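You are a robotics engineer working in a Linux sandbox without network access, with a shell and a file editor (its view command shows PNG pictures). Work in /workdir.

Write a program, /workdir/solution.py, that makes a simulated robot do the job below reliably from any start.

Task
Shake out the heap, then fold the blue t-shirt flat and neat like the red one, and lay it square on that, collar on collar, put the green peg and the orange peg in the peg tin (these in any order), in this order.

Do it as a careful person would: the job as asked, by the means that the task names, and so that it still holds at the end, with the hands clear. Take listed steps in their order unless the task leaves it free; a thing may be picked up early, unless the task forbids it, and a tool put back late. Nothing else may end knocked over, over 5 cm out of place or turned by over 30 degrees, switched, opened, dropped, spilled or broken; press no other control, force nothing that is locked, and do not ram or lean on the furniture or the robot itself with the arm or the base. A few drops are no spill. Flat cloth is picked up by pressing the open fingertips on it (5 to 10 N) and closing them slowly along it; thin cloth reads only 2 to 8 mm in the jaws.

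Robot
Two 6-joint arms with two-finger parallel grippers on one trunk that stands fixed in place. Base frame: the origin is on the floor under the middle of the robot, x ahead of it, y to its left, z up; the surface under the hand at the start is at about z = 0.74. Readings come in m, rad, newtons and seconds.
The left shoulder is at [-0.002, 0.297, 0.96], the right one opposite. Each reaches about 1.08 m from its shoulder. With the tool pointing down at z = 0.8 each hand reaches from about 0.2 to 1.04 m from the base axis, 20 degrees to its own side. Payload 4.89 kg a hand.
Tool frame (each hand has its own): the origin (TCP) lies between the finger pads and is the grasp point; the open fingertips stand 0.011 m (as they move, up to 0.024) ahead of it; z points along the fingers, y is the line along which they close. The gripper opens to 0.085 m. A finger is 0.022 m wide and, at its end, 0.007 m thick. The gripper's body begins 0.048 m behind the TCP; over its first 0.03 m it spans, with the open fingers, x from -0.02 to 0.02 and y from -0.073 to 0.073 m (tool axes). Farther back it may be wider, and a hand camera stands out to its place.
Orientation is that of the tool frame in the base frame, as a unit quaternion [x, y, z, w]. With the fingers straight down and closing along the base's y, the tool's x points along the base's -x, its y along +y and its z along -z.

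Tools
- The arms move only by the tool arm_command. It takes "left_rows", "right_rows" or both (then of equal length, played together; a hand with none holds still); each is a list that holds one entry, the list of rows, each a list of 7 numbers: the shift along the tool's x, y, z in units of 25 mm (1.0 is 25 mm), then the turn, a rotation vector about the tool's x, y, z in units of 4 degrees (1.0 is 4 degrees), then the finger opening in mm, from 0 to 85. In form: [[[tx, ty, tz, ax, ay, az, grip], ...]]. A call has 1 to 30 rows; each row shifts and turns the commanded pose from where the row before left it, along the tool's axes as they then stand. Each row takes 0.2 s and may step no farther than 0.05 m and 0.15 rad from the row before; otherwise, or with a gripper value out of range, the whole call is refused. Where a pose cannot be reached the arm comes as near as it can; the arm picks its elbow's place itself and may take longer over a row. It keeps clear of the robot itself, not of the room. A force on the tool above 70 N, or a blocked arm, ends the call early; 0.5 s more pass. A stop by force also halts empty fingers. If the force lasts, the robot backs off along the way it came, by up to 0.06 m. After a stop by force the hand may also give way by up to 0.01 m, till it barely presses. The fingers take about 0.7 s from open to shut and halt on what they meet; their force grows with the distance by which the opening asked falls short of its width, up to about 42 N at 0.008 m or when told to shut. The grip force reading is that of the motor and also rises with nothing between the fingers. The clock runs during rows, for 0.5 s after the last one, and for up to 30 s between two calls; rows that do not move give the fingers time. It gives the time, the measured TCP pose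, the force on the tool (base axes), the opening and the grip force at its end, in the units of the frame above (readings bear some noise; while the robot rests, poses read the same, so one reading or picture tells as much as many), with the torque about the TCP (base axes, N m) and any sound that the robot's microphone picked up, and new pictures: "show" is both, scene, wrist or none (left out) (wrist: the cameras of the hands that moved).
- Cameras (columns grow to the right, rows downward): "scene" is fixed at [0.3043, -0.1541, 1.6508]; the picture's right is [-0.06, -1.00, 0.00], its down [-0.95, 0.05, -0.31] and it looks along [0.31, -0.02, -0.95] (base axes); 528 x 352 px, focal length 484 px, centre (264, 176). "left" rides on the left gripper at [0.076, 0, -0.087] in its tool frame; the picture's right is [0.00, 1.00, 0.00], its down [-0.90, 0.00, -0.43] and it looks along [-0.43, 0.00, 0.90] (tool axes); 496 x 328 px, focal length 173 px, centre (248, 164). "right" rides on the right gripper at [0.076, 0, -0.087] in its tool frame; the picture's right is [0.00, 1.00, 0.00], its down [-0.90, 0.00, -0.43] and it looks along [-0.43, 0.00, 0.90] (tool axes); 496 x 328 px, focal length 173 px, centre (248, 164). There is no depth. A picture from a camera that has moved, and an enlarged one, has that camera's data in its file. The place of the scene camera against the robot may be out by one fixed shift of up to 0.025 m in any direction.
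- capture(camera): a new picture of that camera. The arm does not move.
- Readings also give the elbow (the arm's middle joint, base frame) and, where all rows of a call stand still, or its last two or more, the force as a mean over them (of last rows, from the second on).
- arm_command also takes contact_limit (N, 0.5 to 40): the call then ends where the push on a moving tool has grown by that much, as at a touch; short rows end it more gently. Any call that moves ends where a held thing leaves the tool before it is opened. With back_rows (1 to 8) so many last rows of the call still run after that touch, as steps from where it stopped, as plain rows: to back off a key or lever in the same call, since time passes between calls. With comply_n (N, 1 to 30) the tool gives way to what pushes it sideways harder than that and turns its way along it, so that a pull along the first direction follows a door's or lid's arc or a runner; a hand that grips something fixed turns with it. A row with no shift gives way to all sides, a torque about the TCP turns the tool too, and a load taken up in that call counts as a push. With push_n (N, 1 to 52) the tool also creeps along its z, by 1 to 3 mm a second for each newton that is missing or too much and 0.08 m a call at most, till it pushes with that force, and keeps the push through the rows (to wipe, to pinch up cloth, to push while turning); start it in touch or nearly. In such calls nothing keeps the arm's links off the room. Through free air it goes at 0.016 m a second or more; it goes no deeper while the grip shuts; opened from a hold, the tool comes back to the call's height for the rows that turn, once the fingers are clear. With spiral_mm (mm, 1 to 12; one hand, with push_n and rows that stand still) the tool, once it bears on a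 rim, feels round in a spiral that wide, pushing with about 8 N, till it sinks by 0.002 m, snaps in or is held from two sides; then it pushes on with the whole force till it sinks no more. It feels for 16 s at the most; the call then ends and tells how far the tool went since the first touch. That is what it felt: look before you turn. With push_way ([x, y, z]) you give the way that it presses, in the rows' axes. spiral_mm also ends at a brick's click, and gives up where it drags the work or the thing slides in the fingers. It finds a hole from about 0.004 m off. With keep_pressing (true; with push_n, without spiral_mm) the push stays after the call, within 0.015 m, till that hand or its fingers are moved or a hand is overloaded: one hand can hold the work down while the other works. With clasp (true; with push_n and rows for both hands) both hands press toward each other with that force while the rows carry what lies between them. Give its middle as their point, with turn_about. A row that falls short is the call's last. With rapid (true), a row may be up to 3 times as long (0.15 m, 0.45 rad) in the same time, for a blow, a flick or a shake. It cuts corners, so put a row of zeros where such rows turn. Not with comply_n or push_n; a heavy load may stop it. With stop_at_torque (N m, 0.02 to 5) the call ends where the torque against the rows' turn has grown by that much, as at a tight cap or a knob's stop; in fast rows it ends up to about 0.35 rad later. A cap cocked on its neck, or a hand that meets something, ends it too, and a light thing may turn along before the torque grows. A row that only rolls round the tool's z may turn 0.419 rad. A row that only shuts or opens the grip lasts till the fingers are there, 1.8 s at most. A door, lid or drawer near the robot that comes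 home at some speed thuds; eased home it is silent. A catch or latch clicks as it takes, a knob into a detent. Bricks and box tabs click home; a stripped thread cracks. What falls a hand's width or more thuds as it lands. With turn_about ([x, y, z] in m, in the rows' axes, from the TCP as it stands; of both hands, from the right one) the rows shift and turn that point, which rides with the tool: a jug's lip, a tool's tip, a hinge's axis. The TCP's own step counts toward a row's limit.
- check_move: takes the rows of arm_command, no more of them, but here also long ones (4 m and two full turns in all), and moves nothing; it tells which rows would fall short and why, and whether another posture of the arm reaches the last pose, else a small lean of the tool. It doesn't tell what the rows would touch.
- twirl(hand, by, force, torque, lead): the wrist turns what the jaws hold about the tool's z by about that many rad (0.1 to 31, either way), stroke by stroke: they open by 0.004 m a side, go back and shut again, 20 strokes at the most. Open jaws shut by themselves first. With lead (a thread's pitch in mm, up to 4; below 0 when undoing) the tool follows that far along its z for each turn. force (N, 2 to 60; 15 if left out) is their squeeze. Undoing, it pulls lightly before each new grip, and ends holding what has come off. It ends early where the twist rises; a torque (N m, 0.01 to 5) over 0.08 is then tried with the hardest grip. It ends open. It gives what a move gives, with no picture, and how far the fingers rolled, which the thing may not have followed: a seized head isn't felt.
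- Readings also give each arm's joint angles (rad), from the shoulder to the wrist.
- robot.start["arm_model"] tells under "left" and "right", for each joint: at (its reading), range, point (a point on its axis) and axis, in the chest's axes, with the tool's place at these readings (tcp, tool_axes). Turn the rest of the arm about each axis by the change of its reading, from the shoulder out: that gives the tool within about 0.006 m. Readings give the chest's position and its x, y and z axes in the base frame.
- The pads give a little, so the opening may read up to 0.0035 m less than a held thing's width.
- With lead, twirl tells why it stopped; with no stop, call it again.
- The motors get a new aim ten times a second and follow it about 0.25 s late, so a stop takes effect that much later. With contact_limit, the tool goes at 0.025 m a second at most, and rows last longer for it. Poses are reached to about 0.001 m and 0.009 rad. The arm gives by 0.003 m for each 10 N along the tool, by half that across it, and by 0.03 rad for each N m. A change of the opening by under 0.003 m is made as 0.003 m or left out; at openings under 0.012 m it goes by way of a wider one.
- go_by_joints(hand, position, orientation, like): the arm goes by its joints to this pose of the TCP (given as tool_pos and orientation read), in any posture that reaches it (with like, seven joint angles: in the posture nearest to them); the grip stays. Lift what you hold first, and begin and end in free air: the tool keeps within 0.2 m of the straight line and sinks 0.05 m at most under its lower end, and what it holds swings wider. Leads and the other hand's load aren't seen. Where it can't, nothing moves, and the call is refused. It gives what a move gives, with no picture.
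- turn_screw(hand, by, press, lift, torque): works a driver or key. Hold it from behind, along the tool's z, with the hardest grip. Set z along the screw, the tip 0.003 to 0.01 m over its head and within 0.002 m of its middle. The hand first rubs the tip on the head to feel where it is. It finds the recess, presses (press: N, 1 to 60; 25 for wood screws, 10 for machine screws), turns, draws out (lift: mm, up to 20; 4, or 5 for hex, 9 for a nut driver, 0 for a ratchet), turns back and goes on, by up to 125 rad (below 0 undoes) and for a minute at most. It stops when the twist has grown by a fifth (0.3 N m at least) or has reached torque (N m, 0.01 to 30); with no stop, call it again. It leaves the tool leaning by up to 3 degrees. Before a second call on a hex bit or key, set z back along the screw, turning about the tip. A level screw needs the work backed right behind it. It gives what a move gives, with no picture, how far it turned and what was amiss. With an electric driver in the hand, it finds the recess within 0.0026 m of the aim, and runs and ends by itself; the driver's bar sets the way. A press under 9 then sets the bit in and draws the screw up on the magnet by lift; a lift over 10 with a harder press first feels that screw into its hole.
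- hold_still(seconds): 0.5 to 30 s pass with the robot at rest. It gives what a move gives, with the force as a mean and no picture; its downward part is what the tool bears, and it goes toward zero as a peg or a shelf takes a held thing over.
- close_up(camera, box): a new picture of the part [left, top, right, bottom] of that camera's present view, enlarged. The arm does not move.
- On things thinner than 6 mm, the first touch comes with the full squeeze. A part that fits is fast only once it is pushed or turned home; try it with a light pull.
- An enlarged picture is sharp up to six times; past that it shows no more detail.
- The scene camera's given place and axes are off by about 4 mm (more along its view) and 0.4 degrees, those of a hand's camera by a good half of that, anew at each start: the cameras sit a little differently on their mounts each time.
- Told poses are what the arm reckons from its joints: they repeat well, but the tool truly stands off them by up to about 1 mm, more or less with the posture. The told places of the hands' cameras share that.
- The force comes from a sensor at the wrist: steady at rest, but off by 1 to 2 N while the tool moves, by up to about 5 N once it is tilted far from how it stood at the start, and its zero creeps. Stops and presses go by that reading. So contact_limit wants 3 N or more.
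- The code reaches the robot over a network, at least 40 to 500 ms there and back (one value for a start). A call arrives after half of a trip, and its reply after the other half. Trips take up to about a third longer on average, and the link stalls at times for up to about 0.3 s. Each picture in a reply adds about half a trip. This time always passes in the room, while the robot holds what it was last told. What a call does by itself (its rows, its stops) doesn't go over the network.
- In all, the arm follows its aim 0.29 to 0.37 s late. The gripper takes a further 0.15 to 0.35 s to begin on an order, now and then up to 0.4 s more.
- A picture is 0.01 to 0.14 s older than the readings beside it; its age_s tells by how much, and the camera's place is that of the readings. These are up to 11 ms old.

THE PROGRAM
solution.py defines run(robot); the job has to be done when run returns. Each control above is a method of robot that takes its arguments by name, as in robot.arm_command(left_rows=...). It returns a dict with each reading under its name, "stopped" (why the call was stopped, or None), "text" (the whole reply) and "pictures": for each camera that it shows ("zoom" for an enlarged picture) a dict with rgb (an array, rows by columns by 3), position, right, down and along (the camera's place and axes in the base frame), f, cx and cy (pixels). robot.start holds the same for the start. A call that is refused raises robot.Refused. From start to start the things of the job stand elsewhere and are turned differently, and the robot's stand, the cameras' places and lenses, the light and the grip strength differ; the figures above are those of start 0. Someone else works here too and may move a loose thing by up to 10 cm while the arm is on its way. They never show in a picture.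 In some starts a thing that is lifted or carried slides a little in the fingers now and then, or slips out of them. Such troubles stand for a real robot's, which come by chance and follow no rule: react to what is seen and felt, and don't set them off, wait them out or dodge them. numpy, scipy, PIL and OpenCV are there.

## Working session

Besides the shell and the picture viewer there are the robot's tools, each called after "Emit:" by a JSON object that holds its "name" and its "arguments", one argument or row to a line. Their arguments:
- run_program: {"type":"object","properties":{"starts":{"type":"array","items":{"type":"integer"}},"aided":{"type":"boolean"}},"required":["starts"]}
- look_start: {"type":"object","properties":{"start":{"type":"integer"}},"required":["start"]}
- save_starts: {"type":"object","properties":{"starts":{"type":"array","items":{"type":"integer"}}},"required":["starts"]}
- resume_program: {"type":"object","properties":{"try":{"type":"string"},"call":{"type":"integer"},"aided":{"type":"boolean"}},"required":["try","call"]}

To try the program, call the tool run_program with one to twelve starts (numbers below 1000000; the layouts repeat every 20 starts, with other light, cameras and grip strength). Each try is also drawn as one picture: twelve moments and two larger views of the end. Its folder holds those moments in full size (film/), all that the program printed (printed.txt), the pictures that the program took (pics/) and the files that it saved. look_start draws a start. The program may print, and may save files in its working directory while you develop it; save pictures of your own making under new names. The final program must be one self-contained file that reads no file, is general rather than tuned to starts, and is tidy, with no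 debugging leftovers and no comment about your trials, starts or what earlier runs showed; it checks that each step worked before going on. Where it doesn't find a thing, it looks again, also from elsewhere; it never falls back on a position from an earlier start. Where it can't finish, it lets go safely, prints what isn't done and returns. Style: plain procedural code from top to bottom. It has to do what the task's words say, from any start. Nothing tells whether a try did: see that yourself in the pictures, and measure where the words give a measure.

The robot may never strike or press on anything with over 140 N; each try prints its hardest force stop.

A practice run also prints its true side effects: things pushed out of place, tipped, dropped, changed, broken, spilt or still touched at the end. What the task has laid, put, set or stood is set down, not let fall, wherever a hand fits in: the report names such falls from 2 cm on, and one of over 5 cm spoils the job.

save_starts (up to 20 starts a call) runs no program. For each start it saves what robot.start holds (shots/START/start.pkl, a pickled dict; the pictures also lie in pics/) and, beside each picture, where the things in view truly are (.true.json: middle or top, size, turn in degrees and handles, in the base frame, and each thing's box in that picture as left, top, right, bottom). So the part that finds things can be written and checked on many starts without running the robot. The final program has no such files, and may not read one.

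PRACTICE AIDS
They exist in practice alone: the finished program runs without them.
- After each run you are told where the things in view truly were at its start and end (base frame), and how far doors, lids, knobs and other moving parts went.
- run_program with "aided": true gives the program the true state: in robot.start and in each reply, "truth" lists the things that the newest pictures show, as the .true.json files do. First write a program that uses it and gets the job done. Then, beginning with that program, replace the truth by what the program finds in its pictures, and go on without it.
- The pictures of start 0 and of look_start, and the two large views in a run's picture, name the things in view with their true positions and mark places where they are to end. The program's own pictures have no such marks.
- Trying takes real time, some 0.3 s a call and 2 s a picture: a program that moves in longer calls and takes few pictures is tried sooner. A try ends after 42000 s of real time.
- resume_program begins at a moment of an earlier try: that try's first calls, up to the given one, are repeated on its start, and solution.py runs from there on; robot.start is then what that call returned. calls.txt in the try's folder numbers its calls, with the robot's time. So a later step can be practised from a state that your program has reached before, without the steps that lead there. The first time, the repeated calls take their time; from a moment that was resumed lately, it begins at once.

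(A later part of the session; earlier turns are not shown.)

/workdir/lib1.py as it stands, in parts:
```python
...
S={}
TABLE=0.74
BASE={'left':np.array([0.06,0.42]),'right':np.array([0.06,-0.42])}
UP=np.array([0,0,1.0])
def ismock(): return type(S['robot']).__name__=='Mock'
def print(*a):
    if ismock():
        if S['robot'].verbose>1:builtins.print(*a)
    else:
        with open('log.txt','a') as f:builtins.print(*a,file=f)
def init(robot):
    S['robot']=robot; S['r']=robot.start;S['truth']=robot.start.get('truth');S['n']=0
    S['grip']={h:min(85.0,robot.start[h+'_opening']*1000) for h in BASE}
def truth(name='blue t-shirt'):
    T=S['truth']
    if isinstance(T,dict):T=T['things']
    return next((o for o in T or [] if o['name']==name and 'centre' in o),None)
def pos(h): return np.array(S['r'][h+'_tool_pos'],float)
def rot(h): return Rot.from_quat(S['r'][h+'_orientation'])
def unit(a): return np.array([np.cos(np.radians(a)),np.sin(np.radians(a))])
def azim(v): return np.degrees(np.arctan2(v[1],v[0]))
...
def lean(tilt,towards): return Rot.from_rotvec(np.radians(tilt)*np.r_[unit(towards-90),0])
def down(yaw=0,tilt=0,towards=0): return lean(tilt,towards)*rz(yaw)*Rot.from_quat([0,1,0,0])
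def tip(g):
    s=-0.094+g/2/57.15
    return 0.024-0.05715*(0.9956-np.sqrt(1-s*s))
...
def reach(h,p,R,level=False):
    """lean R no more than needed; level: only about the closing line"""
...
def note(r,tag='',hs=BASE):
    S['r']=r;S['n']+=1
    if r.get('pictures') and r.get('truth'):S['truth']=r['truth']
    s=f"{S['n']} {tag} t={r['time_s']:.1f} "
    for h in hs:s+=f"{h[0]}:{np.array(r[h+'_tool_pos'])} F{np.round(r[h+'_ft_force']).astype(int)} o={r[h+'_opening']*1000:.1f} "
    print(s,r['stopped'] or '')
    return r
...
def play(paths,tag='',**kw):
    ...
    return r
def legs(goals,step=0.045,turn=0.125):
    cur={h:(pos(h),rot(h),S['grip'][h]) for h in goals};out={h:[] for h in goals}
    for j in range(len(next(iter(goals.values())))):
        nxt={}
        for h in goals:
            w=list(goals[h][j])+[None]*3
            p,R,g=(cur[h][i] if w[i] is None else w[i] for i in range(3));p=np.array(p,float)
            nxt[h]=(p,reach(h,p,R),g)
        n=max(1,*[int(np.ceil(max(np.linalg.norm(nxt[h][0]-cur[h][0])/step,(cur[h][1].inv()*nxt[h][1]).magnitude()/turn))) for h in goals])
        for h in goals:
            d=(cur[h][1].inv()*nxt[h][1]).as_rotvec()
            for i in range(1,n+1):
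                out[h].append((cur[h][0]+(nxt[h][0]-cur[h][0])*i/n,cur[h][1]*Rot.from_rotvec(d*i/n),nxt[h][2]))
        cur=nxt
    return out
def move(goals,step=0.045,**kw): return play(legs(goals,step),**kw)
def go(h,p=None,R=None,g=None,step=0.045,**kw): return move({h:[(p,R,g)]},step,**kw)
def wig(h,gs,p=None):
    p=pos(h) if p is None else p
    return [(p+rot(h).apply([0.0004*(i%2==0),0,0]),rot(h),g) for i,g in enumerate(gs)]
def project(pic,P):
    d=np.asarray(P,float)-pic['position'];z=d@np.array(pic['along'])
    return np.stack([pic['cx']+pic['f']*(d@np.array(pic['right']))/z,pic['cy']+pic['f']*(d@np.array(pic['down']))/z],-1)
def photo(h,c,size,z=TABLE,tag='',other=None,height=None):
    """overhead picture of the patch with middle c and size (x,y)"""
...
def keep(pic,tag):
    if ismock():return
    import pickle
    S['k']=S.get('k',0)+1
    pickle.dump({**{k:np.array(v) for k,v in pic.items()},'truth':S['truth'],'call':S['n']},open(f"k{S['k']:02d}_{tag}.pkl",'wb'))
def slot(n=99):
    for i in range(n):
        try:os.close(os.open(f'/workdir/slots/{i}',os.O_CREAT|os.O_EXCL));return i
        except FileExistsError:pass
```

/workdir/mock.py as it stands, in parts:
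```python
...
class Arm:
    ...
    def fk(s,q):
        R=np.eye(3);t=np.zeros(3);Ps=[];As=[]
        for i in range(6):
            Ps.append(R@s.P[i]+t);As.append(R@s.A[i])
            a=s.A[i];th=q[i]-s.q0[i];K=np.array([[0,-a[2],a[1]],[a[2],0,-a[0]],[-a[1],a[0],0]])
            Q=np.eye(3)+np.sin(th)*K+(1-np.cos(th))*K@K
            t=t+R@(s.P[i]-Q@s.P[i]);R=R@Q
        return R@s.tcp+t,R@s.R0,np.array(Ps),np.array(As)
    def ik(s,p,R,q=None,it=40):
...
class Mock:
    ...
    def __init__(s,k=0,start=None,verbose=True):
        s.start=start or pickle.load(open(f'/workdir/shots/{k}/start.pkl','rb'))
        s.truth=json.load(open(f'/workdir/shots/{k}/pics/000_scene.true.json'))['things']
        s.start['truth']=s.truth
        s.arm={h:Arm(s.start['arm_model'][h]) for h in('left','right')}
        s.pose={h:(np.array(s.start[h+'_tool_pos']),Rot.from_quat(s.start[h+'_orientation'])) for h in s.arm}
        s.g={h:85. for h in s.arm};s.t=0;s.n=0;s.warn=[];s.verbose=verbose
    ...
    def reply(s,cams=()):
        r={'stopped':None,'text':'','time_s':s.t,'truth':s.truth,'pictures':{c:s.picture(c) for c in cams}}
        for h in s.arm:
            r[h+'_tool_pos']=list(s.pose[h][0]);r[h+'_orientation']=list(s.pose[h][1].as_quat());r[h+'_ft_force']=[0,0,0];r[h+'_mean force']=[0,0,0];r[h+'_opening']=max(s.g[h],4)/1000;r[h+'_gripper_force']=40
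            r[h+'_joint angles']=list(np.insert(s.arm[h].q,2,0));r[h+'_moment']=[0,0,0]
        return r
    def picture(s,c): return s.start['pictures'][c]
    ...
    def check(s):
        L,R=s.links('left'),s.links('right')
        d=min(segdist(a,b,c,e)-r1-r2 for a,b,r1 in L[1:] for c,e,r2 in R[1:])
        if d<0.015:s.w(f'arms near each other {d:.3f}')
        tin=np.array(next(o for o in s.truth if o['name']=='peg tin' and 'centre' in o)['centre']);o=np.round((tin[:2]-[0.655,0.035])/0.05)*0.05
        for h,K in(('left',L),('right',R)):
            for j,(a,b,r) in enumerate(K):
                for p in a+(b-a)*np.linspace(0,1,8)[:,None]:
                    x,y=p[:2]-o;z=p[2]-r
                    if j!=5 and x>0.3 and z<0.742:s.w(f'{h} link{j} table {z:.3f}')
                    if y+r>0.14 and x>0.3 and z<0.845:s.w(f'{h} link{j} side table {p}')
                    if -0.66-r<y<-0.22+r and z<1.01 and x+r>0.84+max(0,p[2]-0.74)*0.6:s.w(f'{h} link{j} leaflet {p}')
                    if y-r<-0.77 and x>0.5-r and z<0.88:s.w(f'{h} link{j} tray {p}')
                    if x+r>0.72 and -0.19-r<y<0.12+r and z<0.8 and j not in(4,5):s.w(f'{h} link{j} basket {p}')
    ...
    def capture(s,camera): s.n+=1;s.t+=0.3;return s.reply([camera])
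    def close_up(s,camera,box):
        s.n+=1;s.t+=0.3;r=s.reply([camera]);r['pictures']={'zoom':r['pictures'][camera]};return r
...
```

View /workdir/v/a.png

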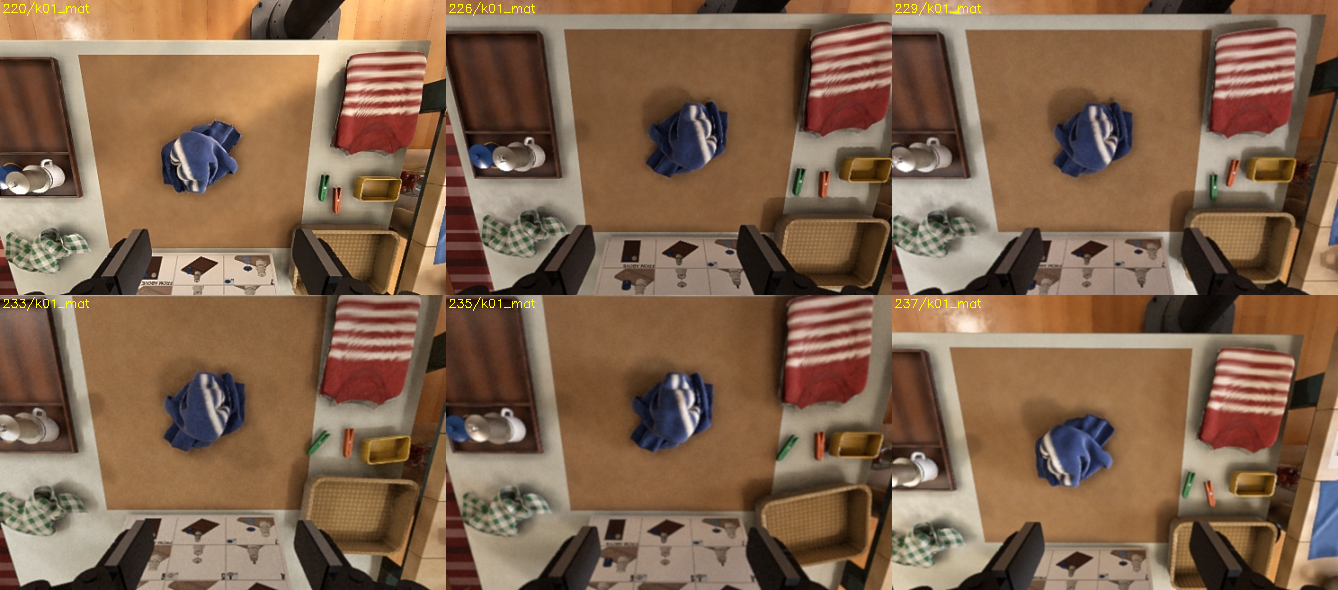

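```bash
cd /workdir; python3 - <<'E'
from mock import *
import lib1 as L
m=Mock(0)
for h,P in(('left',[(0.35,0.1),(0.35,-0.3),(0.6,-0.3),(0.7,0)]),('right',[(0.35,0.1),(0.36,-0.3),(0.36,-0.6),(0.7,-0.6),(0.7,0)])):
    for p in P:
        a=m.arm[h];q=a.q0.copy()
        for s in np.linspace(0,1,10):q,e=a.ik(a.tcp*(1-s)+s*np.array([*p,0.78]),L.down(0),q)
        q2,_=a.ik(np.array([*p,0.78]),L.down(20),q)
        print(h,p,np.degrees(q).round(),round(e,4),'dq6/dyaw',round(np.degrees(q2[5]-q[5])/20))
E
cat > see1.py <<'E'
def topview(pic,c,size,z=TABLE+0.004,res=0.002):
    xs=c[0]+res*np.arange(int(size[0]/2/res),-int(size[0]/2/res)-1,-1);ys=c[1]+res*np.arange(int(size[1]/2/res),-int(size[1]/2/res)-1,-1)
    X,Y=np.meshgrid(xs,ys,indexing='ij')
    uv=project(pic,np.stack([X,Y,np.full_like(X,z)],-1)).astype(np.float32)-0.5
    rgb=cv2.remap(np.ascontiguousarray(pic['rgb']).astype(np.float32),uv[...,0],uv[...,1],cv2.INTER_LINEAR,borderMode=cv2.BORDER_REPLICATE)
    h,w=pic['rgb'].shape[:2];seen=(uv[...,0]>=0)&(uv[...,0]<=w-1)&(uv[...,1]>=0)&(uv[...,1]<=h-1)
    L=np.log(rgb+4)
    return dict(rgb=rgb,XY=np.stack([X,Y],-1),seen=seen,warm=L[...,0]-L[...,2],red=L[...,0]-L[...,1],light=L.mean(-1),res=res)
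def disc(V,r):
    n=2*max(1,int(round(r/V['res'])))+1
    return cv2.getStructuringElement(cv2.MORPH_ELLIPSE,(n,n))
def opened(V,m,r): return cv2.morphologyEx(m.astype(np.uint8),cv2.MORPH_OPEN,disc(V,r))>0
def closed(V,m,r): return cv2.morphologyEx(m.astype(np.uint8),cv2.MORPH_CLOSE,disc(V,r),borderType=cv2.BORDER_CONSTANT,borderValue=0)>0
def blobs(m):
    n,lab,st,_=cv2.connectedComponentsWithStats(m.astype(np.uint8),connectivity=4)
    return [lab==i for i in sorted(range(1,n),key=lambda i:-st[i,4])[:8]]
def filled(m):
    cs,_=cv2.findContours(m.astype(np.uint8),cv2.RETR_EXTERNAL,cv2.CHAIN_APPROX_NONE)
    return cv2.drawContours(np.zeros(m.shape,np.uint8),cs,-1,1,-1)>0
def outline(V,m):
    cs,_=cv2.findContours(m.astype(np.uint8),cv2.RETR_EXTERNAL,cv2.CHAIN_APPROX_NONE);c=max(cs,key=len)[:,0]
    return V['XY'][c[:,1],c[:,0]]
def inside(V,lo,hi): return (V['XY']>=lo).all(-1)&(V['XY']<=hi).all(-1)
def find_mat(V):
    heap=blobs(opened(V,(V['warm']<-0.25)&V['seen'],0.004))[0]
    ring=(cv2.dilate(filled(heap).astype(np.uint8),disc(V,0.07))>0)&~(cv2.dilate(filled(heap).astype(np.uint8),disc(V,0.03))>0)
    w,r=np.median(V['warm'][ring]),np.median(V['red'][ring])
    m=opened(V,(abs(V['warm']-w)<0.22)&(abs(V['red']-r)<0.1)&V['seen'],0.008)
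    m=filled(max(blobs(m),key=lambda b:(b&ring).sum()))
    X,Y=np.where(m,V['XY'][...,0],np.nan),np.where(m,V['XY'][...,1],np.nan);cols,rows=m.sum(0)>0.6*m.sum(0).max(),m.sum(1)>0.6*m.sum(1).max()
    lo=np.array([np.median(np.nanmin(X[:,cols],0)),np.median(np.nanmin(Y[rows],1))]);hi=np.array([np.median(np.nanmax(X[:,cols],0)),np.median(np.nanmax(Y[rows],1))])
    return dict(lo=lo,hi=hi,mid=(lo+hi)/2,warm=w,heap=V['XY'][heap].mean(0))
def cloth(V,mat):
    on=inside(V,mat['lo']+0.006,mat['hi']-0.006)
    blue=opened(V,(V['warm']<mat['warm']-0.85)&V['seen']&inside(V,mat['lo']-0.05,mat['hi']+0.05),0.002)
    pale=on&V['seen']&(V['warm']<mat['warm']-0.35)
    m=max(blobs(opened(V,blue|pale,0.002)),key=lambda b:(b&blue).sum())
    return filled(m),blue&m
def heap_ends(V,m):
    C=outline(V,m)[::2];D=np.linalg.norm(C[:,None]-C[None],axis=2);i,j=np.unravel_index(D.argmax(),D.shape);P=V['XY'][m]
    return sorted([P[np.linalg.norm(P-C[k],axis=1)<0.038].mean(0) for k in(i,j)],key=lambda p:-p[1])
E
cat > dv.py <<'E'
import pickle,glob,numpy as np,cv2,builtins
exec(open('lib1.py').read()+open('see1.py').read());print=builtins.print
def load(f): return pickle.load(open(f,'rb'))
def T(p,name='blue t-shirt'): return next((o for o in p['truth'] if o['name']==name and 'centre' in o),None)
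def px(V,q): return (int(round((V['XY'][0,0,1]-q[1])/V['res'])),int(round((V['XY'][0,0,0]-q[0])/V['res'])))
def draw(V,masks=(),pts=(),text='',gamma=0.7,grid=0):
    im=np.ascontiguousarray(np.clip(255*(V['rgb']/255)**gamma,0,255).astype(np.uint8));im[~V['seen']]=0
    if grid:
        for x in np.arange(0,1,grid):
            for y in np.arange(-1,1,grid):cv2.circle(im,px(V,(x,y)),1 if round(x*100)%10==0 and round(y*100)%10==0 else 0,(255,255,0),-1)
    for m,c in zip(masks,[(0,255,0),(255,0,255),(0,255,255)]):
        cv2.drawContours(im,cv2.findContours(m.astype(np.uint8),cv2.RETR_LIST,cv2.CHAIN_APPROX_NONE)[0],-1,c,1)
    for q in pts:cv2.circle(im,px(V,q),2,(255,0,0),-1)
    for i,t in enumerate(text.split('\n')):cv2.putText(im,t,(2,11+12*i),0,0.38,(255,255,255),1)
    return im
def sheet(ims,cols,f='v/a.png'):
    H,W=max(i.shape[0] for i in ims),max(i.shape[1] for i in ims)
    ims=[np.pad(i,((0,H-i.shape[0]+2),(0,W-i.shape[1]+2),(0,0))) for i in ims]
    while len(ims)%cols:ims.append(ims[0]*0)
    cv2.imwrite(f,np.vstack([np.hstack(ims[i:i+cols]) for i in range(0,len(ims),cols)])[...,::-1])
E
python3 - <<'E'
exec(open('/workdir/dv.py').read())
ims=[]
for d in sorted(glob.glob('data/008*')):
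    p=load(d+'/k01_mat.pkl');V=topview(p,(0.55,-0.38),(0.8,0.95),TABLE,0.003);M=find_mat(V)
    p=load(d+'/k02_heap.pkl');V=topview(p,M['heap'],(0.3,0.3),res=0.001);m,b=cloth(V,M);E=heap_ends(V,m)
    c=np.array(T(p)['centre'][:2]);print(d,M['lo'],M['hi'],M['hi']-M['lo'],E[0]-c,E[1]-c)
    ims.append(draw(V,[m],E))
sheet(ims,3)
E
```

```text
left (0.35, 0.1) [ 30.  17. 135. 152.  90.  30.] 0.0 dq6/dyaw 1
left (0.35, -0.3) [ 58.  51.  70. 122.  90.  58.] 0.0 dq6/dyaw 1
left (0.6, -0.3) [ 45.  72.  28. 100.  90.  45.] 0.0 dq6/dyaw 1
left (0.7, 0) [ 23.  50.  73. 123.  90.  23.] 0.0 dq6/dyaw 1
right (0.35, 0.1) [ 48.  32. 107. 140.  90.  48.] 0.0 dq6/dyaw -1
right (0.36, -0.3) [ -3.   6. 152. 157.  90.  -3.] 0.0 dq6/dyaw -1
right (0.36, -0.6) [-53.   9. 147. 156.  90. -53.] 0.0 dq6/dyaw -1
right (0.7, -0.6) [-27.  39.  95. 133.  90. -27.] 0.0 dq6/dyaw -1
right (0.7, 0) [ 23.  50.  73. 123.  90.  23.] 0.0 dq6/dyaw -1
data/008_start220 [ 0.346 -0.701] [ 0.838 -0.149] [0.492 0.552] [-0.055  0.087] [ 0.054 -0.079]
data/008_start226 [ 0.292 -0.599] [ 0.784 -0.062] [0.492 0.537] [-0.057  0.079] [ 0.054 -0.085]
data/008_start229 [ 0.298 -0.701] [ 0.787 -0.163] [0.489 0.539] [-0.051  0.075] [ 0.058 -0.088]
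data/008_start233 [ 0.244 -0.698] [ 0.733 -0.155] [0.489 0.543] [-0.056  0.079] [ 0.054 -0.086]
data/008_start235 [ 0.244 -0.644] [ 0.736 -0.128] [0.492 0.516] [-0.054  0.085] [ 0.057 -0.082]
data/008_start237 [ 0.34  -0.749] [ 0.835 -0.197] [0.495 0.552] [-0.057  0.09 ] [ 0.052 -0.078]
```

View /workdir/v/a.png

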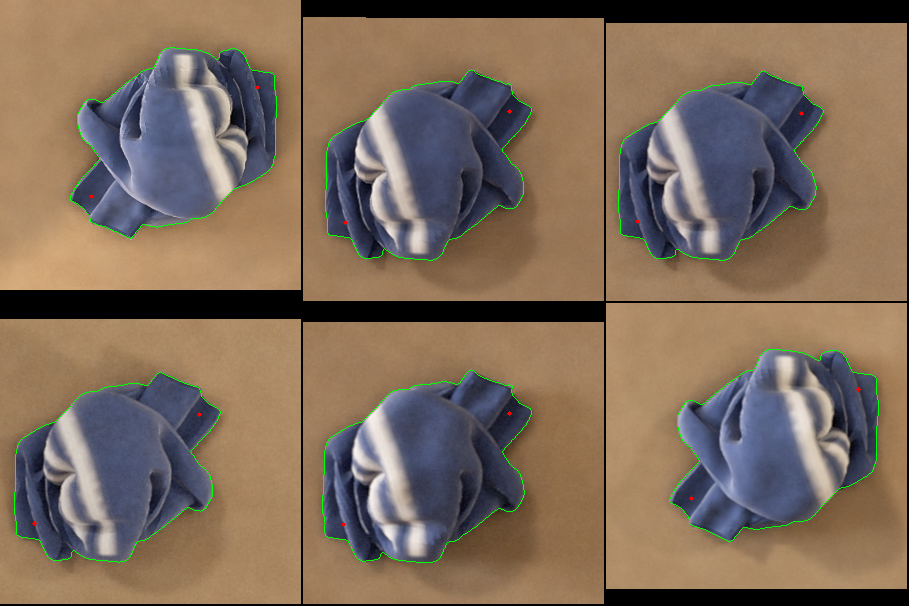

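```bash
cd /workdir; cat > act1.py <<'E'
def tips(h): return pos(h)+rot(h).apply([0,0,tip(S['grip'][h])])
def pinch(T,g=36,thick=0.003,high=0.07,still=None,tag=''):
    """T: {hand:(xy,R)}"""
    A={}
    for h,(p,R) in T.items():
        R=reach(h,np.r_[p[:2],TABLE+0.025],R,True)
        z=TABLE+thick+0.003+0.011*abs(R.apply([1,0,0])[2])+g/2000*abs(R.apply([0,1,0])[2])
        A[h]=(np.r_[p[:2],z]-R.apply([0,0,tip(g)]),R)
    for attempt in range(2):
        move({h:[(p+[0,0,high],R,g),(p+[0,0,0.008],R),(p,R)] for h,(p,R) in A.items()},tag='approach')
        gs=[g]*3+list(np.linspace(g,0,7)[1:])+[0]
        play({h:[(pos(h)+(np.r_[still[h],0]*(g-x)/2000 if still else 0),rot(h),x) for x in gs] for h in T},'pinch'+tag,push_n=7)
        if all(0.0012<S['r'][h+'_opening']<0.03 for h in T):return True
        print('MISSED');play({h:wig(h,[g]*5) for h in T},'reopen')
def release(A,g=30,**kw):
    return play({h:wig(h,[g]*5)+[(pos(h)+np.array(d)*k,reach(h,pos(h)+np.array(d)*k,rot(h)),g) for k in(0.2,0.55,1)] for h,d in A.items()},'release',**kw)
def shake(times=2):
    return play({h:[(pos(h)+[0,0,-0.08*k],rot(h),0) for k in [1,0]*times] for h in BASE},'shake',rapid=True)
def arc(T,height=0.7,turn=25,zend=0.012,pre=None,**kw):
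    """T: {hand: xy target of the fingertips}"""
    n=max(7,int(np.ceil(max(np.linalg.norm(q-tips(h)[:2]) for h,q in T.items())/0.025)));G={}
    for h,q in T.items():
        R=rot(h);t0=tips(h);d=np.r_[q-t0[:2],0];D=np.linalg.norm(d);G[h]=[]
        for i in range(1,n+1):
            a=np.pi*i/n;s=(1-np.cos(a))/2
            t=t0+d*s+[0,0,height*D/2*np.sin(a)+(TABLE+zend-t0[2])*s];Q=lean((turn[h] if isinstance(turn,dict) else turn)*i/n,azim(-d))*R
            Q=reach(h,t-Q.apply([0,0,0.024]),Q)
            G[h].append((t-Q.apply([0,0,0.024]),Q,0))
    return move(G,0.048,tag='arc',**kw)
def oblique(h,c,size,tag):
    pic=S['r']['pictures'].get(h) or S['robot'].capture(camera=h)['pictures'][h]
    uv=project(pic,[(c[0]+a*size/2,c[1]+b*size/2,z) for a in(-1,1) for b in(-1,1) for z in(0.74,0.83)])
    lo,hi=uv.min(0),uv.max(0);w=min(496,max(hi[0]-lo[0],(hi[1]-lo[1])*496/328));s=np.array([w,w*328/496])
    lo=np.clip((lo+hi-s)/2,0,np.array([496,328])-s)
    keep(S['robot'].close_up(camera=h,box=[int(round(v)) for v in (*lo,*(lo+s))])['pictures']['zoom'],tag);S['n']+=1
def look(M,tag,c=None,size=(0.52,0.62),obl=False):
    c=M['mid'] if c is None else c
    pic=photo('right',c,size,tag=tag,other={'left':[((c[0],M['mid'][1]+0.50,0.97),down(90,50,-90),36)]})
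    if obl:oblique('left',c,size[0]*0.8,'o'+tag)
    o=truth()
    if ismock():return None,None
    print('   ',tag,np.array(o['own_corners'])[:,:2].ravel(),'neck',o['neck'],o['lies_open'],o['top_z'])
    V=topview(pic,c,size);return V,cloth(V,M)[0]
def corners(expect):
    if ismock():return [np.array(e,float) for e in expect]
    o=truth();return [*np.array(o['own_corners'])[:,:2],np.array(o['neck'][:2])]
def frame(C):
    hem=(C[0]+C[1])/2;u=hem-C[4];L=np.linalg.norm(u);u/=L;return C[4],u,np.array([-u[1],u[0]]),L
E
cat > x3.py <<'E'
#        heap spread L   R   half  still shoulder carry
VAR={-1:[('T','S1','2','h',0.080,0,'x','C1'),
         ('O','S1','h','h',0.085,1,'x','C2'),
         ('T','S1','s','s',0.080,1,'y','C3'),
         ('O','S2','2','h',0.085,1,'x','C4'),
         ('T','S2','h','h',0.075,0,'y','C2'),
         ('T','S0','2','s',0.085,0,'x','C3'),
         ('O','S1','h','s',0.080,0,'y','C1'),
         ('T','S1','2','h',0.085,1,'x','C4')],
      1:[('T','S1','2','h',0.080,1,'x','C2'),
         ('O','S0','h','h',0.080,0,'x','C1'),
         ('T','S2','s','h',0.085,0,'y','C4'),
         ('T','S0','h','h',0.085,1,'x','C3')]}
def run(robot):
    init(robot)
    o=truth();c=np.array(o['centre']);sg=int(np.sign(o['own_corners'][2][1]-c[1]))
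    k=int(os.environ['VARIANT'])%len(VAR[sg]) if ismock() else slot('p' if sg>0 else 'm')
    hp,spread,ml,mr,half,still,sh,carry=VAR[sg][k];print(sg,VAR[sg][k])
    pic=photo('right',(0.50,-0.37),(0.74,0.9),tag='mat',height=0.57,other={'left':[((0.5,0.35,1.1),down(0),85)]})
    if ismock():m=np.array([c[0]+0.005*sg+0.003,c[1]+0.006*sg]);M=dict(mid=m,heap=c[:2])
    else:M=find_mat(topview(pic,(0.55,-0.38),(0.8,0.95),TABLE,0.003))
    x,y=M['mid'];xn=max(0.318,x-0.24);yc=y+0.045;print(M)
    photo('right',(x-0.1,y+0.41),(0.36,0.4),z=0.78,tag='pile',other={'left':[((0.5,0.45,1.1),down(0),85)]})
    o=truth('folded red t-shirt');red=np.array(o['centre'][:2]);ra=o['yaw']+90
    pic=photo('right',M['heap'],(0.3,0.3),tag='heap',height=0.4,other={'left':[((x-0.05,y+0.4,1.0),down(0 if hp=='O' else -55,15,-55),40)]})
    if ismock():pl,pr=c[:2]+[-0.055,0.083],c[:2]+[0.055,-0.083]
    else:V=topview(pic,M['heap'],(0.3,0.3),res=0.001);pl,pr=heap_ends(V,cloth(V,M)[0])
    a=azim(pl-pr)
    if hp=='T':T={'left':(pl,down(a-180,12,a-180)),'right':(pr,down(a-180,12,a))}
    elif sg>0:T={'left':(pl,down(a-90)),'right':(pr+[-0.017,0],down(-90,15,90))}
    else:T={'left':(pl+[0.017,0],down(-90,15,-90)),'right':(pr,down(a-90))}
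    pinch(T,40,0.005,0.12)
    yl=-90 if hp=='T' or sg<0 else 0;yr=-90 if hp=='T' or sg>0 else 0
    Tl,Tr=down(yl,25,-90),down(yr,25,90);y1=y+0.02
    move({'left':[((x,y1+0.15,1.0),),((x+0.05,y1+0.2,1.13),Tl)],'right':[((x,y1-0.15,1.0),),((x+0.05,y1-0.2,1.13),Tr)]},tag='lift')
    shake(2)
    move({h:[((x+0.2,y1+s*0.205,1.02),R),((x-0.02,y1+s*0.205,0.80),Q),((x-0.12,y1+s*0.205,0.785),Q)] for h,s,R,Q in(('left',1,Tl,down(yl,15,-90)),('right',-1,Tr,Tr))},tag='lay1')
    release({'left':(0,0.02,0.08),'right':(0,-0.02,0.08)});look(M,'lay1')
    C=corners([(x+0.12,y1+0.15),(x+0.12,y1-0.15),(x-0.12,y+0.2),(x-0.12,y-0.2),(x-0.02,y)])
    hl,hr=sorted(C[:2],key=lambda p:-p[1]);e=(hl-hr)/np.linalg.norm(hl-hr);w=np.array([e[1],-e[0]]);a=azim(w)
    if sg>0:
        ph=hl-0.02*w-0.018*e;ps=hl-0.21*w-0.018*e;D=0.095
        pinch({'left':(ph,down(a,10,a+180)),'right':(ps,down(a,10,a))})
        q=(ps+ph)/2;y2=y+0.07
        move({'left':[((q[0]+0.08,q[1]+0.0,0.9),down(30,15,-150)),((x+0.05,y2+D,1.14),down(90,20,-90))],'right':[((q[0]-0.08,q[1]-0.1,0.9),down(30,10,30)),((x+0.05,y2-D,1.14),down(90,10,90))]},tag='lift')
        move({h:[((x+0.2,y2+s*D,1.08),R),((x-0.06,y2+s*D,0.82),R),((max(x-0.15,0.36),y2+s*D,0.78),R)] for h,s,R in(('left',1,down(90,20,-90)),('right',-1,down(90,10,90)))},tag='laysd')
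        release({'left':(0,0.02,0.08),'right':(0,-0.02,0.08)});look(M,'side')
        C=corners([(x+0.13,y2+0.12),(max(x-0.17,0.34),y2+0.12),(0,0),(0,0),(x,y-0.2)])
        hl,hr=sorted(C[:2],key=lambda p:-p[0]);e=(hl-hr)/np.linalg.norm(hl-hr);w=np.array([e[1],-e[0]]);a=azim(w)
        pinch({'left':(hl-0.02*e+0.018*w,down(a+90,10,a-90)),'right':(hr+0.02*e+0.018*w,down(a+90,5,a+90))})
        q=(hl+hr)/2;mid={'left':((q[0]+0.1,q[1]+0.02,0.98),down(40,20,-140)),'right':((q[0]-0.09,q[1]-0.15,0.98),down(40,10,40))}
    else:
        pinch({'left':(hl-0.02*e-0.018*w,down(a+90,15,a-90)),'right':(hr+0.02*e-0.018*w,down(a+90,10,a+90))})
        mid={'left':((x+0.05,yc+0.128,0.95),),'right':((x+0.05,yc-0.128,0.95),)}
    D=0.128;Rl,Rr=down(90,25,-90),down(90,10,90)
    move({h:[mid[h],((xn+0.02,yc+s*D,1.24),R)] for h,s,R in(('left',1,Rl),('right',-1,Rr))},tag='lift')
    shake(2)
    move({h:[((xn-0.04,yc+s*D,1.17),R),((xn+0.30,yc+s*D,0.83),Q),((xn+0.392,yc+s*D,0.775),Q)] for h,s,R,Q in(('left',1,Rl,down(90,15,-90)),('right',-1,Rr,Rr))},tag='lay2')
    release({'left':(0.01,0,0.08),'right':(0.01,0,0.08)});V,m=look(M,'lay2',obl=True)
    E=[(xn+0.41,yc+0.145),(xn+0.41,yc-0.145),(xn+0.1,yc+0.216),(xn+0.1,yc-0.216),(xn,yc)]
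    N,u,v,L=frame(corners(E));a=azim(u)
    def top_edge(d):
        if ismock():return N+d*v+0.01*u
        P=V['XY'][m];P=P[abs((P-N)@v-d)<0.008];return N+d*v+np.percentile((P-N)@u,0.5)*u
    def sleeve(s):
        if ismock():return N+0.12*u+s*0.19*v
        P=V['XY'][m];P=P[(P-N)@u<0.22];q=P[np.argmax(s*(P-N)@v+0.3*(P-N)@u)];return P[np.linalg.norm(P-q,axis=1)<0.05].mean(0)
    if spread=='S1':
        pinch({'left':(top_edge(0.115)+0.02*u,down(a+90,15,a-90)),'right':(top_edge(-0.115)+0.02*u,down(a+90,0,a+90))})
        D=0.118;Rl,Rr=down(90,20,-90),down(90,8,90)
        move({h:[((xn+0.15,yc+s*D,1.0),R),((xn+0.36,yc+s*D,1.21),R)] for h,s,R in(('left',1,Rl),('right',-1,Rr))},tag='lift')
        shake(2)
        move({h:[((xn+0.415,yc+s*D,1.165),R),((xn+0.11,yc+s*D,0.84),R),((xn+0.04,yc+s*D,0.775),R)] for h,s,R in(('left',1,Rl),('right',-1,Rr))},tag='lay3')
        release({'left':(0,0,0.08),'right':(0,0,0.08)});V,m=look(M,'lay3',obl=True)
    if spread=='S2':
        P={'left':sleeve(1),'right':sleeve(-1)}
        pinch({'left':(P['left'],down(a,0)),'right':(P['right'],down(a,0))})
        Q={h:N+0.115*u+s*0.2*v for h,s in(('left',1),('right',-1))}
        move({h:[(np.r_[(P[h]+Q[h])/2,0.81],),(np.r_[Q[h],0.79],),(np.r_[Q[h],0.775],)] for h in P},0.02,tag='pull')
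        release({'left':(0,0.02,0.08),'right':(0,-0.02,0.08)});V,m=look(M,'pull',obl=True)
    C=corners(E);N,u,v,L=frame(C);a=azim(u);hem=N+L*u
    mir=lambda p,s:p+2*(s*half-(p-N)@v)*v
    for s,me in((1,ml),(-1,mr)):
        H=max(corners(E)[:2],key=lambda p:s*(p@v));ph=H-0.025*u-0.016*s*v;th=mir(ph,s);ps=sleeve(s);ts=mir(ps,s)
        if s*(ps-N)@v<half+0.05:ts=N+((ps-N)@u)*u+s*(half-0.06)*v
        st={'left':-s*v,'right':-s*v} if still else None
        if me=='2':
            pinch({'left':(ph,down(a,0)),'right':(ps,down(a,0))},still=st)
            arc({'left':th,'right':ts},turn={'left':0,'right':20});release({'left':(0,-0.03*s,0.07),'right':(0,-0.03*s,0.07)});V,m=look(M,'fold2',obl=True)
            continue
        for part in ('hs' if me=='h' else 'sh'):
            if part=='h':
                H=max(corners(E)[:2],key=lambda p:s*(p@v));p,t=H-0.025*u-0.016*s*v,th
            else:p,t=sleeve(s),ts
            pinch({'right':(p,down(a,0))},still=st);arc({'right':t});release({'right':(0,-0.03*s,0.07)});V,m=look(M,'fold'+part,obl=part!=me)
    if ismock():wd=0.18
    else:
        P=V['XY'][m];U=(P-N)@u;W=(P-N)@v
        mids=[(uu,*np.percentile(W[abs(U-uu)<0.01],[0.5,99.5])) for uu in np.arange(0.04,0.40,0.05)];print('strip',np.array(mids).T,U.min(),U.max())
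        mids=np.array(mids);N=N+v*np.median(mids[:4,1:].mean(1));wd=np.median(mids[:4,2]-mids[:4,1]);L=np.percentile(U,99.5)
    d=0.062;Rl,Rr=(down(a+90,22,a-90),down(a+90,4,a+90)) if sh=='x' else (down(a,0),down(a,0))
    if sh=='y':Rl,Rr,d=down(a+50,22,a-130),down(a-50,8,a+130),0.066
    pinch({'left':(top_edge(d)+0.016*u,Rl),'right':(top_edge(-d)+0.016*u,Rr)},36,0.007)
    back=max(0.02,(N+L*u)[0]-0.69);P0={h:pos(h) for h in BASE};R0={h:rot(h) for h in BASE}
    move({h:[(P0[h]+np.r_[-(back-0.01)*u,0.04],R0[h])] for h in BASE},0.02,tag='drag')
    G={}
    for h,s in(('left',1),('right',-1)):
        t0=tips(h);t1=np.r_[N+(L-back+0.012)*u+s*d*v,TABLE+0.02];G[h]=[]
        for i in range(1,15):
            b=np.pi*i/14;f=(1-np.cos(b))/2;t=t0+(t1-t0)*f+[0,0,0.115*np.sin(b)];Q=lean(15*f*(h=='right'),a+180)*R0[h];Q=reach(h,t-Q.apply([0,0,0.024]),Q);G[h].append((t-Q.apply([0,0,0.024]),Q,0))
    move(G,0.048,tag='half');release({'left':(0.015,0,0.07),'right':(0.015,0,0.07)})
    B=N+(L-back-0.09)*u;V,m=look(M,'half',B,(0.34,0.34),obl=True)
    if ismock():F=B-0.11*u;ln=0.22
    else:
        P=V['XY'][m];U=(P-B)@u;W=(P-B)@v;lo,hi=np.percentile(W[U<U.min()+0.08],[1,99]);u0=np.percentile(U[abs(W-(lo+hi)/2)<0.07],0.7);F=B+u0*u+(lo+hi)/2*v;ln=U.max()-u0;print('bundle',F,ln,hi-lo,np.ptp(W))
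    d=0.056;tilt={'C1':0,'C2':22,'C3':38,'C4':38}[carry]
    hands={'right':(0,0)} if carry=='C3' else {'left':(d,-22),'right':(-d,8)}
    ori=lambda h,a,t:lean(t,a)*down(a+90,abs(hands[h][1]),a+90*np.sign(hands[h][1]))
    if carry=='C1':
        pinch({h:(F+0.032*u+hands[h][0]*v,ori(h,a,0)) for h in hands},44,0.014);inset=0.03
    else:
        g=60 if tilt<30 else 70;G={};K={}
        def pose(h,low,g):
            R=reach(h,np.r_[low,0.78],ori(h,a,tilt));yv=R.apply([0,1,0]);yv=yv*np.sign(yv[2])
            z=TABLE+0.0015+0.007*yv[2]+0.011*abs(R.apply([1,0,0])[2])
            return (np.r_[low,z]+yv*g/2000-R.apply([0,0,tip(g)]),R,g)
        for h in hands:
            q=F+hands[h][0]*v;p,R,_=pose(h,q-0.012*u,g);G[h]=[(p+[0,0,0.08],R,g),(p+[0,0,0.01],R),(p,R)]
            K[h]=[pose(h,q+(-0.012+0.03*(1-x/g))*u,max(x,12))[:2]+(x,) for x in np.linspace(g,0,9)[1:]]
            K[h]+=[(K[h][-1][0]+[0,0,0.001*i],R,0) for i in(1,2,3,4)]
        move(G,tag='approach');play(K,'scoop',show='wrist');keep(S['r']['pictures']['right'],'scoop');inset=0.02
    ru=unit(ra);rv=unit(ra+90);zt=0.782
    def path(ws):return {h:[(np.r_[p+hands[h][0]*(v if b==a else rv),z],ori(h,b,t)) for p,z,b,t in ws] for h in hands}
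    move(path([(F+0.10*u,0.90,a,tilt/2),(F+0.15*u,zt+0.25,a,0)]),tag='lift',show='both');keep(S['r']['pictures']['right'],'hang');print('   ',truth())
    if carry=='C3':go('left',(0.55,0.42,1.1),down(0))
    near=red-ru*ln/2
    move(path([(near+(ln+0.012)*ru,zt+ln+0.035,ra,0),(near+(ln+0.002)*ru,zt+ln-0.02,ra,0),(near+(inset+0.035)*ru,zt+0.065,ra,tilt),(near+(inset-0.006*(tilt>0))*ru,zt+0.036,ra,tilt)]),0.035,tag='place',show='both');keep(S['r']['pictures']['right'],'placed')
    if carry=='C1':release({'left':(0,0,0.07),'right':(0,0,0.07)})
    else:
        P={}
        for h in hands:
            R=rot(h);yv=R.apply([0,1,0]);yv=yv*np.sign(yv[2]);p=pos(h)
            P[h]=[(p+[0,0,yv[2]*0.016*i/5],R,48) for i in range(1,6)];p=P[h][-1][0]
            P[h]+=[(p+np.r_[-k*ru,z],R,48) for k,z in((0.012,0.003),(0.025,0.012),(0.035,0.04),(0.035,0.08))]
        play(P,'release')
    def final(tag):
        photo('right',red,(0.32,0.32),z=0.8,tag=tag,other={'left':[((red[0]+0.1,0.45,1.1),down(0),36)]});print('   ',truth())
        go('right',(red[0],red[1]-0.30,0.84),down(-90,65,90),show='wrist');oblique('right',red,0.26,'o'+tag)
    final('end')
    if sg<0 and k%2==0:
        for s in(1,-1):
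            q=red-0.085*ru+s*0.05*rv
            move({'right':[(np.r_[q,0.92],down(0),0),(np.r_[q,0.835],)]});play({'right':[(pos('right'),rot('right'),0)]*8},'press',push_n=20);go('right',np.r_[q,0.92])
        final('pressed')
E
python3 - <<'E'
s=open('lib1.py').read()
s=s.replace("def slot(n=99):\n    for i in range(n):","def slot(name='',n=99):\n    for i in range(n):").replace("slots/{i}","slots/{name}{i}")
s=s.replace("if r.get('pictures') and r.get('truth'):S['truth']=r['truth']","if r.get('pictures') and r.get('truth'):S['truth']=merge(r['truth'])")
s=s.replace("def pos(h)","def merge(T):\n    if isinstance(T,dict):T=T['things']\n    O=S['truth']['things'] if isinstance(S['truth'],dict) else S['truth'] or []\n    return [o for o in T if 'centre' in o]+[o for o in O if o['name'] not in [t['name'] for t in T if 'centre' in t]]\ndef pos(h)",1)
open('lib1.py','w').write(s)
s=open('see1.py').read()
s=s.replace("np.median(np.nanmax(Y[rows],1))","np.percentile(np.nanmax(Y[rows],1),85)")
open('see1.py','w').write(s)
s=open('mock.py').read()
s=s.replace("s.truth=json.load(open(f'/workdir/shots/{k}/pics/000_scene.true.json'))['things']","s.truth=[o for c in('scene','left','right') for o in json.load(open(f'/workdir/shots/{k}/pics/000_{c}.true.json'))['things'] if 'centre' in o]")
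s=s.replace("        tin=np.array","        for h in s.arm:\n            t,Q,P,A=s.arm[h].fk(s.arm[h].q);w=t-0.265*Q[:,2]\n            if np.linalg.norm(w[:2]-P[0][:2])<0.275 and t[2]<1.0:s.w(f'{h} meets own base {t.round(3)}')\n        tin=np.array")
open('mock.py','w').write(s)
E
cat lib1.py see1.py act1.py x3.py > solution.py; for v in 0 1 2 3; do echo VAR $v; VARIANT=$v python3 mock.py 13 17 2>&1 | cut -c1-170; done
```

```text
VAR 0
===== 13
time 182.7000000000001 calls 79
===== 17
   !!! call 13 left short of pose [ 0.548 -0.053  0.938] by 0.021 q=[ 0.41  0.42  1.99  3.02  1.08 -2.98]
   !!! call 15 left short of pose [0.591 0.003 0.962] by 0.448 q=[ 0.41  0.42  1.99  3.02  1.08 -2.98]
   !!! call 16 left short of pose [ 0.674 -0.323  0.771] by 0.764 q=[ 0.41  0.42  1.99  3.02  1.08 -2.98]
   !!! call 17 left short of pose [ 0.673 -0.323  0.79 ] by 0.731 q=[ 0.41  0.42  1.99  3.02  1.08 -2.98]
   !!! call 18 left short of pose [ 0.672 -0.31   1.125] by 0.285 q=[ 0.41  0.42  1.99  3.02  1.08 -2.98]
   !!! call 19 left short of pose [ 0.435 -0.31   0.78 ] by 0.228 q=[ 0.41  0.42  1.99  3.02  1.08 -2.98]
time 187.80000000000007 calls 76
VAR 1
===== 13
   !!! call 72 left meets own base [0.275 0.102 0.946]
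time 175.8000000000001 calls 75
===== 17
   !!! call 15 arms near each other 0.010
   !!! call 16 arms near each other -0.034
   !!! call 17 arms near each other -0.006
time 173.90000000000015 calls 73
VAR 2
===== 13
time 197.20000000000013 calls 86
===== 17
   !!! call 13 left short of pose [ 0.548 -0.053  0.938] by 0.021 q=[ 0.41  0.42  1.99  3.02  1.08 -2.98]
   !!! call 15 left short of pose [0.591 0.003 0.962] by 0.448 q=[ 0.41  0.42  1.99  3.02  1.08 -2.98]
   !!! call 16 left short of pose [ 0.674 -0.323  0.771] by 0.764 q=[ 0.41  0.42  1.99  3.02  1.08 -2.98]
   !!! call 17 left short of pose [ 0.673 -0.323  0.79 ] by 0.731 q=[ 0.41  0.42  1.99  3.02  1.08 -2.98]
   !!! call 18 left short of pose [ 0.672 -0.31   1.125] by 0.285 q=[ 0.41  0.42  1.99  3.02  1.08 -2.98]
   !!! call 19 left short of pose [ 0.435 -0.31   0.78 ] by 0.228 q=[ 0.41  0.42  1.99  3.02  1.08 -2.98]
time 191.3000000000001 calls 80
VAR 3
===== 13
   !!! call 64 left meets own base [0.272 0.095 0.946]
time 159.30000000000004 calls 67
===== 17
   !!! call 13 left short of pose [ 0.548 -0.053  0.938] by 0.021 q=[ 0.41  0.42  1.99  3.02  1.08 -2.98]
   !!! call 15 left short of pose [0.591 0.003 0.962] by 0.448 q=[ 0.41  0.42  1.99  3.02  1.08 -2.98]
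   !!! call 16 left short of pose [ 0.674 -0.323  0.771] by 0.764 q=[ 0.41  0.42  1.99  3.02  1.08 -2.98]
   !!! call 17 left short of pose [ 0.673 -0.323  0.79 ] by 0.731 q=[ 0.41  0.42  1.99  3.02  1.08 -2.98]
   !!! call 18 left short of pose [ 0.672 -0.31   1.125] by 0.285 q=[ 0.41  0.42  1.99  3.02  1.08 -2.98]
   !!! call 19 left short of pose [ 0.435 -0.31   0.78 ] by 0.228 q=[ 0.41  0.42  1.99  3.02  1.08 -2.98]
time 179.50000000000009 calls 74
```

```bash
cd /workdir; python3 - <<'E'
s=open('lib1.py').read()
a=s.index("def legs(");b=s.index("def move(")
s=s[:a]+'''def angles(R):
    """lean as a rotation vector, and yaw"""
    z=R.apply(UP);ax=np.cross(-UP,z);ax*=np.arccos(np.clip(-z[2],-1,1))/max(np.linalg.norm(ax),1e-9)
    return np.r_[ax[:2],np.radians(azim(-(Rot.from_rotvec(-ax)*R).apply([1,0,0])))]
def turned(w): return Rot.from_rotvec([w[0],w[1],0])*down(np.degrees(w[2]))
def legs(goals,step=0.045,turn=0.115):
    cur={h:(pos(h),rot(h),S['grip'][h]) for h in goals};out={h:[] for h in goals}
    for j in range(len(next(iter(goals.values())))):
        nxt={}
        for h in goals:
            w=list(goals[h][j])+[None]*3
            p,R,g=(cur[h][i] if w[i] is None else w[i] for i in range(3));p=np.array(p,float)
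            nxt[h]=(p,reach(h,p,R),g)
        n=max(1,*[int(np.ceil(max(np.linalg.norm(nxt[h][0]-cur[h][0])/step,np.linalg.norm(angles(cur[h][1])-angles(nxt[h][1]))/turn))) for h in goals])
        while True:
            leg={}
            for h in goals:
                w0,w1=angles(cur[h][1]),angles(nxt[h][1]);leg[h]=[cur[h]]
                for i in range(1,n+1):
                    p=cur[h][0]+(nxt[h][0]-cur[h][0])*i/n
                    leg[h].append((p,reach(h,p,turned(w0+(w1-w0)*i/n)),nxt[h][2]))
            if n>60 or all((a[1].inv()*b[1]).magnitude()<0.148 for L in leg.values() for a,b in zip(L,L[1:])):break
            n+=1+n//5
        for h in goals:out[h]+=leg[h][1:]
        cur=nxt
    return out
'''+s[b:]
open('lib1.py','w').write(s)
s=open('x3.py').read()
s=s.replace("ps=hl-0.21*w-0.018*e;D=0.095","ps=hl-0.235*w-0.018*e;D=0.108")
s=s.replace("pinch({'left':(ph,down(a,10,a+180)),'right':(ps,down(a,10,a))})","pinch({'left':(ph,down(a-45,0)),'right':(ps,down(a,10,a))})")
s=s.replace("0.9),down(30,15,-150)),((x+0.05,y2+D,1.14),down(90,20,-90))]","0.9),down(-15,15,-90)),((x+0.05,y2+D,1.14),down(45,20,-90))]")
s=s.replace("(('left',1,down(90,20,-90)),('right',-1,down(90,10,90)))},tag='laysd')","(('left',1,down(45,20,-90)),('right',-1,down(90,10,90)))},tag='laysd')")
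open('x3.py','w').write(s)
E
cat lib1.py see1.py act1.py x3.py > solution.py; for v in 0 1 2 3; do echo VAR $v; VARIANT=$v python3 mock.py 13 17 0 2>&1 | cut -c1-170 | grep -v ^time; done;  for v in 4 5 6 7; do echo VAR $v; VARIANT=$v python3 mock.py 13 12 10 9 2>&1 | cut -c1-170| grep -v ^time; done
```

```text
VAR 0
===== 13
===== 17
   !!! call 40 arms near each other -0.019
   !!! call 41 arms near each other -0.049
   !!! call 42 arms near each other -0.054
   !!! call 42 left short of pose [ 0.712 -0.391  0.777] by 0.014 q=[0.86 1.69 0.03 2.5  1.98 0.78]
   !!! call 43 left short of pose [ 0.712 -0.393  0.767] by 0.039 q=[0.86 1.69 0.03 2.5  1.98 0.78]
===== 0
   !!! call 40 arms near each other 0.004
   !!! call 42 arms near each other 0.003
VAR 1
===== 13
===== 17
===== 0
VAR 2
===== 13
===== 17
===== 0
VAR 3
===== 13
===== 17
===== 0
VAR 4
===== 13
===== 12
===== 10
   !!! call 68 arms near each other 0.010
   !!! call 69 arms near each other -0.012
   !!! call 69 left meets own base [0.217 0.166 0.9  ]
   !!! call 70 arms near each other -0.006
===== 9
VAR 5
===== 13
===== 12
===== 10
===== 9
VAR 6
===== 13
===== 12
===== 10
   !!! call 70 arms near each other 0.015
   !!! call 71 arms near each other 0.010
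===== 9
VAR 7
===== 13
===== 12
   !!! call 65 left meets own base [0.322 0.084 0.908]
===== 10
   !!! call 64 arms near each other 0.006
   !!! call 65 arms near each other -0.018
   !!! call 66 arms near each other -0.011
===== 9
   !!! call 65 right meets own base [ 0.288 -0.12   0.907]
```

```bash
cd /workdir; python3 - <<'E'
s=open('x3.py').read()
s=s.replace("('T','S1','2','h',0.080,0,'x','C1')","('T','S1','h','h',0.080,0,'x','C1')").replace("('O','S2','2','h',0.085,1,'x','C4')","('O','S2','s','h',0.085,1,'x','C4')").replace("('T','S0','2','s',0.085,0,'x','C3')","('T','S0','h','s',0.090,0,'x','C3')").replace("('T','S1','2','h',0.085,1,'x','C4')","('T','S1','h','h',0.090,1,'x','C4')").replace("('T','S1','2','h',0.080,1,'x','C2')","('T','S1','h','h',0.080,1,'x','C2')")
open('x3.py','w').write(s)
E
cat lib1.py see1.py act1.py x3.py > solution.py; for v in 0 1 2 3; do VARIANT=$v python3 mock.py 17 19 5 2>&1 | cut -c1-170 | grep -v '^time\|^=='; done;  for v in 0 1 2 3 4 5 6 7; do VARIANT=$v python3 mock.py 6 15 2>&1 | cut -c1-170| grep -v '^time\|^=='; done
cat > fake.py <<'E'
"""runs the non-mock branches on drawn pictures of a flat shirt, to catch slips of the pen"""
import mock,numpy as np,cv2,copy,sys,os
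from scipy.spatial.transform import Rotation as Rot
class Fake(mock.Mock):
    def __init__(s,k):
        super().__init__(k);b=[o for o in s.truth if o['name']=='blue t-shirt'][0];s.m=np.round(np.array(b['centre'][:2])-[0.585,-0.425],1*2)+[0.585,-0.425];s.b=b;s.flat=False
    def cam(s,c):
        if c=='scene':return s.start['pictures'][c]
        p,R=s.pose[c];return dict(position=p+R.apply([0.076,0,-0.087]),right=R.apply([0,1,0]),down=R.apply([-0.9,0,-0.43])/0.9974,along=R.apply([-0.43,0,0.9])/0.9974,f=173.,cx=248.,cy=164.)
    def paint(s,p):
        from util import project
        im=np.full((328,496,3),(120,110,95),np.uint8);x,y=s.m
        poly=lambda P,c:cv2.fillPoly(im,[np.round(project(p,[(*q,0.742) for q in P])*8).clip(-1e5,1e5).astype(np.int32)],c,cv2.LINE_AA,3)
        poly([(x-.25,y-.28),(x+.25,y-.28),(x+.25,y+.28),(x-.25,y+.28)],(150,108,70))
        if s.n>8:
            H=[(0,0.05),(0.03,0.145),(0.095,0.216),(0.17,0.17),(0.15,0.145),(0.41,0.145)];n=max(.318,x-.24)
            poly([(n+a,y+.045+b) for a,b in H]+[(n+a,y+.045-b) for a,b in H[::-1]],(40,46,75))
            s.b['own_corners']=[[n+.41,y+.19,.74],[n+.41,y-.1,.74],[n+.095,y+.26,.74],[n+.095,y-.17,.74]];s.b['neck']=[n,y+.045,.74]
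        else:poly([(x-.06,y+.1),(x+.08,y+.03),(x+.06,y-.1),(x-.08,y-.03)],(40,46,75))
        return {**p,'rgb':im}
    def picture(s,c): return s.paint(s.cam(c))
    def close_up(s,camera,box):
        s.n+=1;assert 0<=box[0]<box[2]<=496 and 0<=box[1]<box[3]<=328,box
        p=s.cam(camera);k=496/(box[2]-box[0]);p.update(f=173*k,cx=(248-box[0])*k,cy=(164-box[1])*k);return {'pictures':{'zoom':s.paint(p)}}
if __name__=='__main__':
    import solution
    os.makedirs('/tmp/fk',exist_ok=True);os.chdir('/tmp/fk');m=Fake(int(sys.argv[1]));m.verbose=0;solution.run(m);print('ok',m.t,m.n)
E
rm -f slots/*; for i in 1 2 3 4 5 6 7 8; do python3 fake.py 7 2>&1 | tail -3; done; for i in 1 2; do python3 fake.py 5 2>&1 | tail -3; done; rm -f slots/*
```

```text
   !!! call 76 left meets own base [0.279 0.066 0.907]
   !!! call 68 arms near each other 0.014
   !!! call 69 arms near each other 0.014
   !!! call 70 arms near each other 0.014
   !!! call 71 arms near each other 0.014
ok 191.20000000000002 85
ok 174.40000000000003 75
ok 194.60000000000005 86
ok 168.60000000000005 73
ok 185.80000000000004 83
ok 154.8 67
ok 190.80000000000004 85
ok 173.40000000000003 75
ok 198.8 82
ok 173.20000000000005 73
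```

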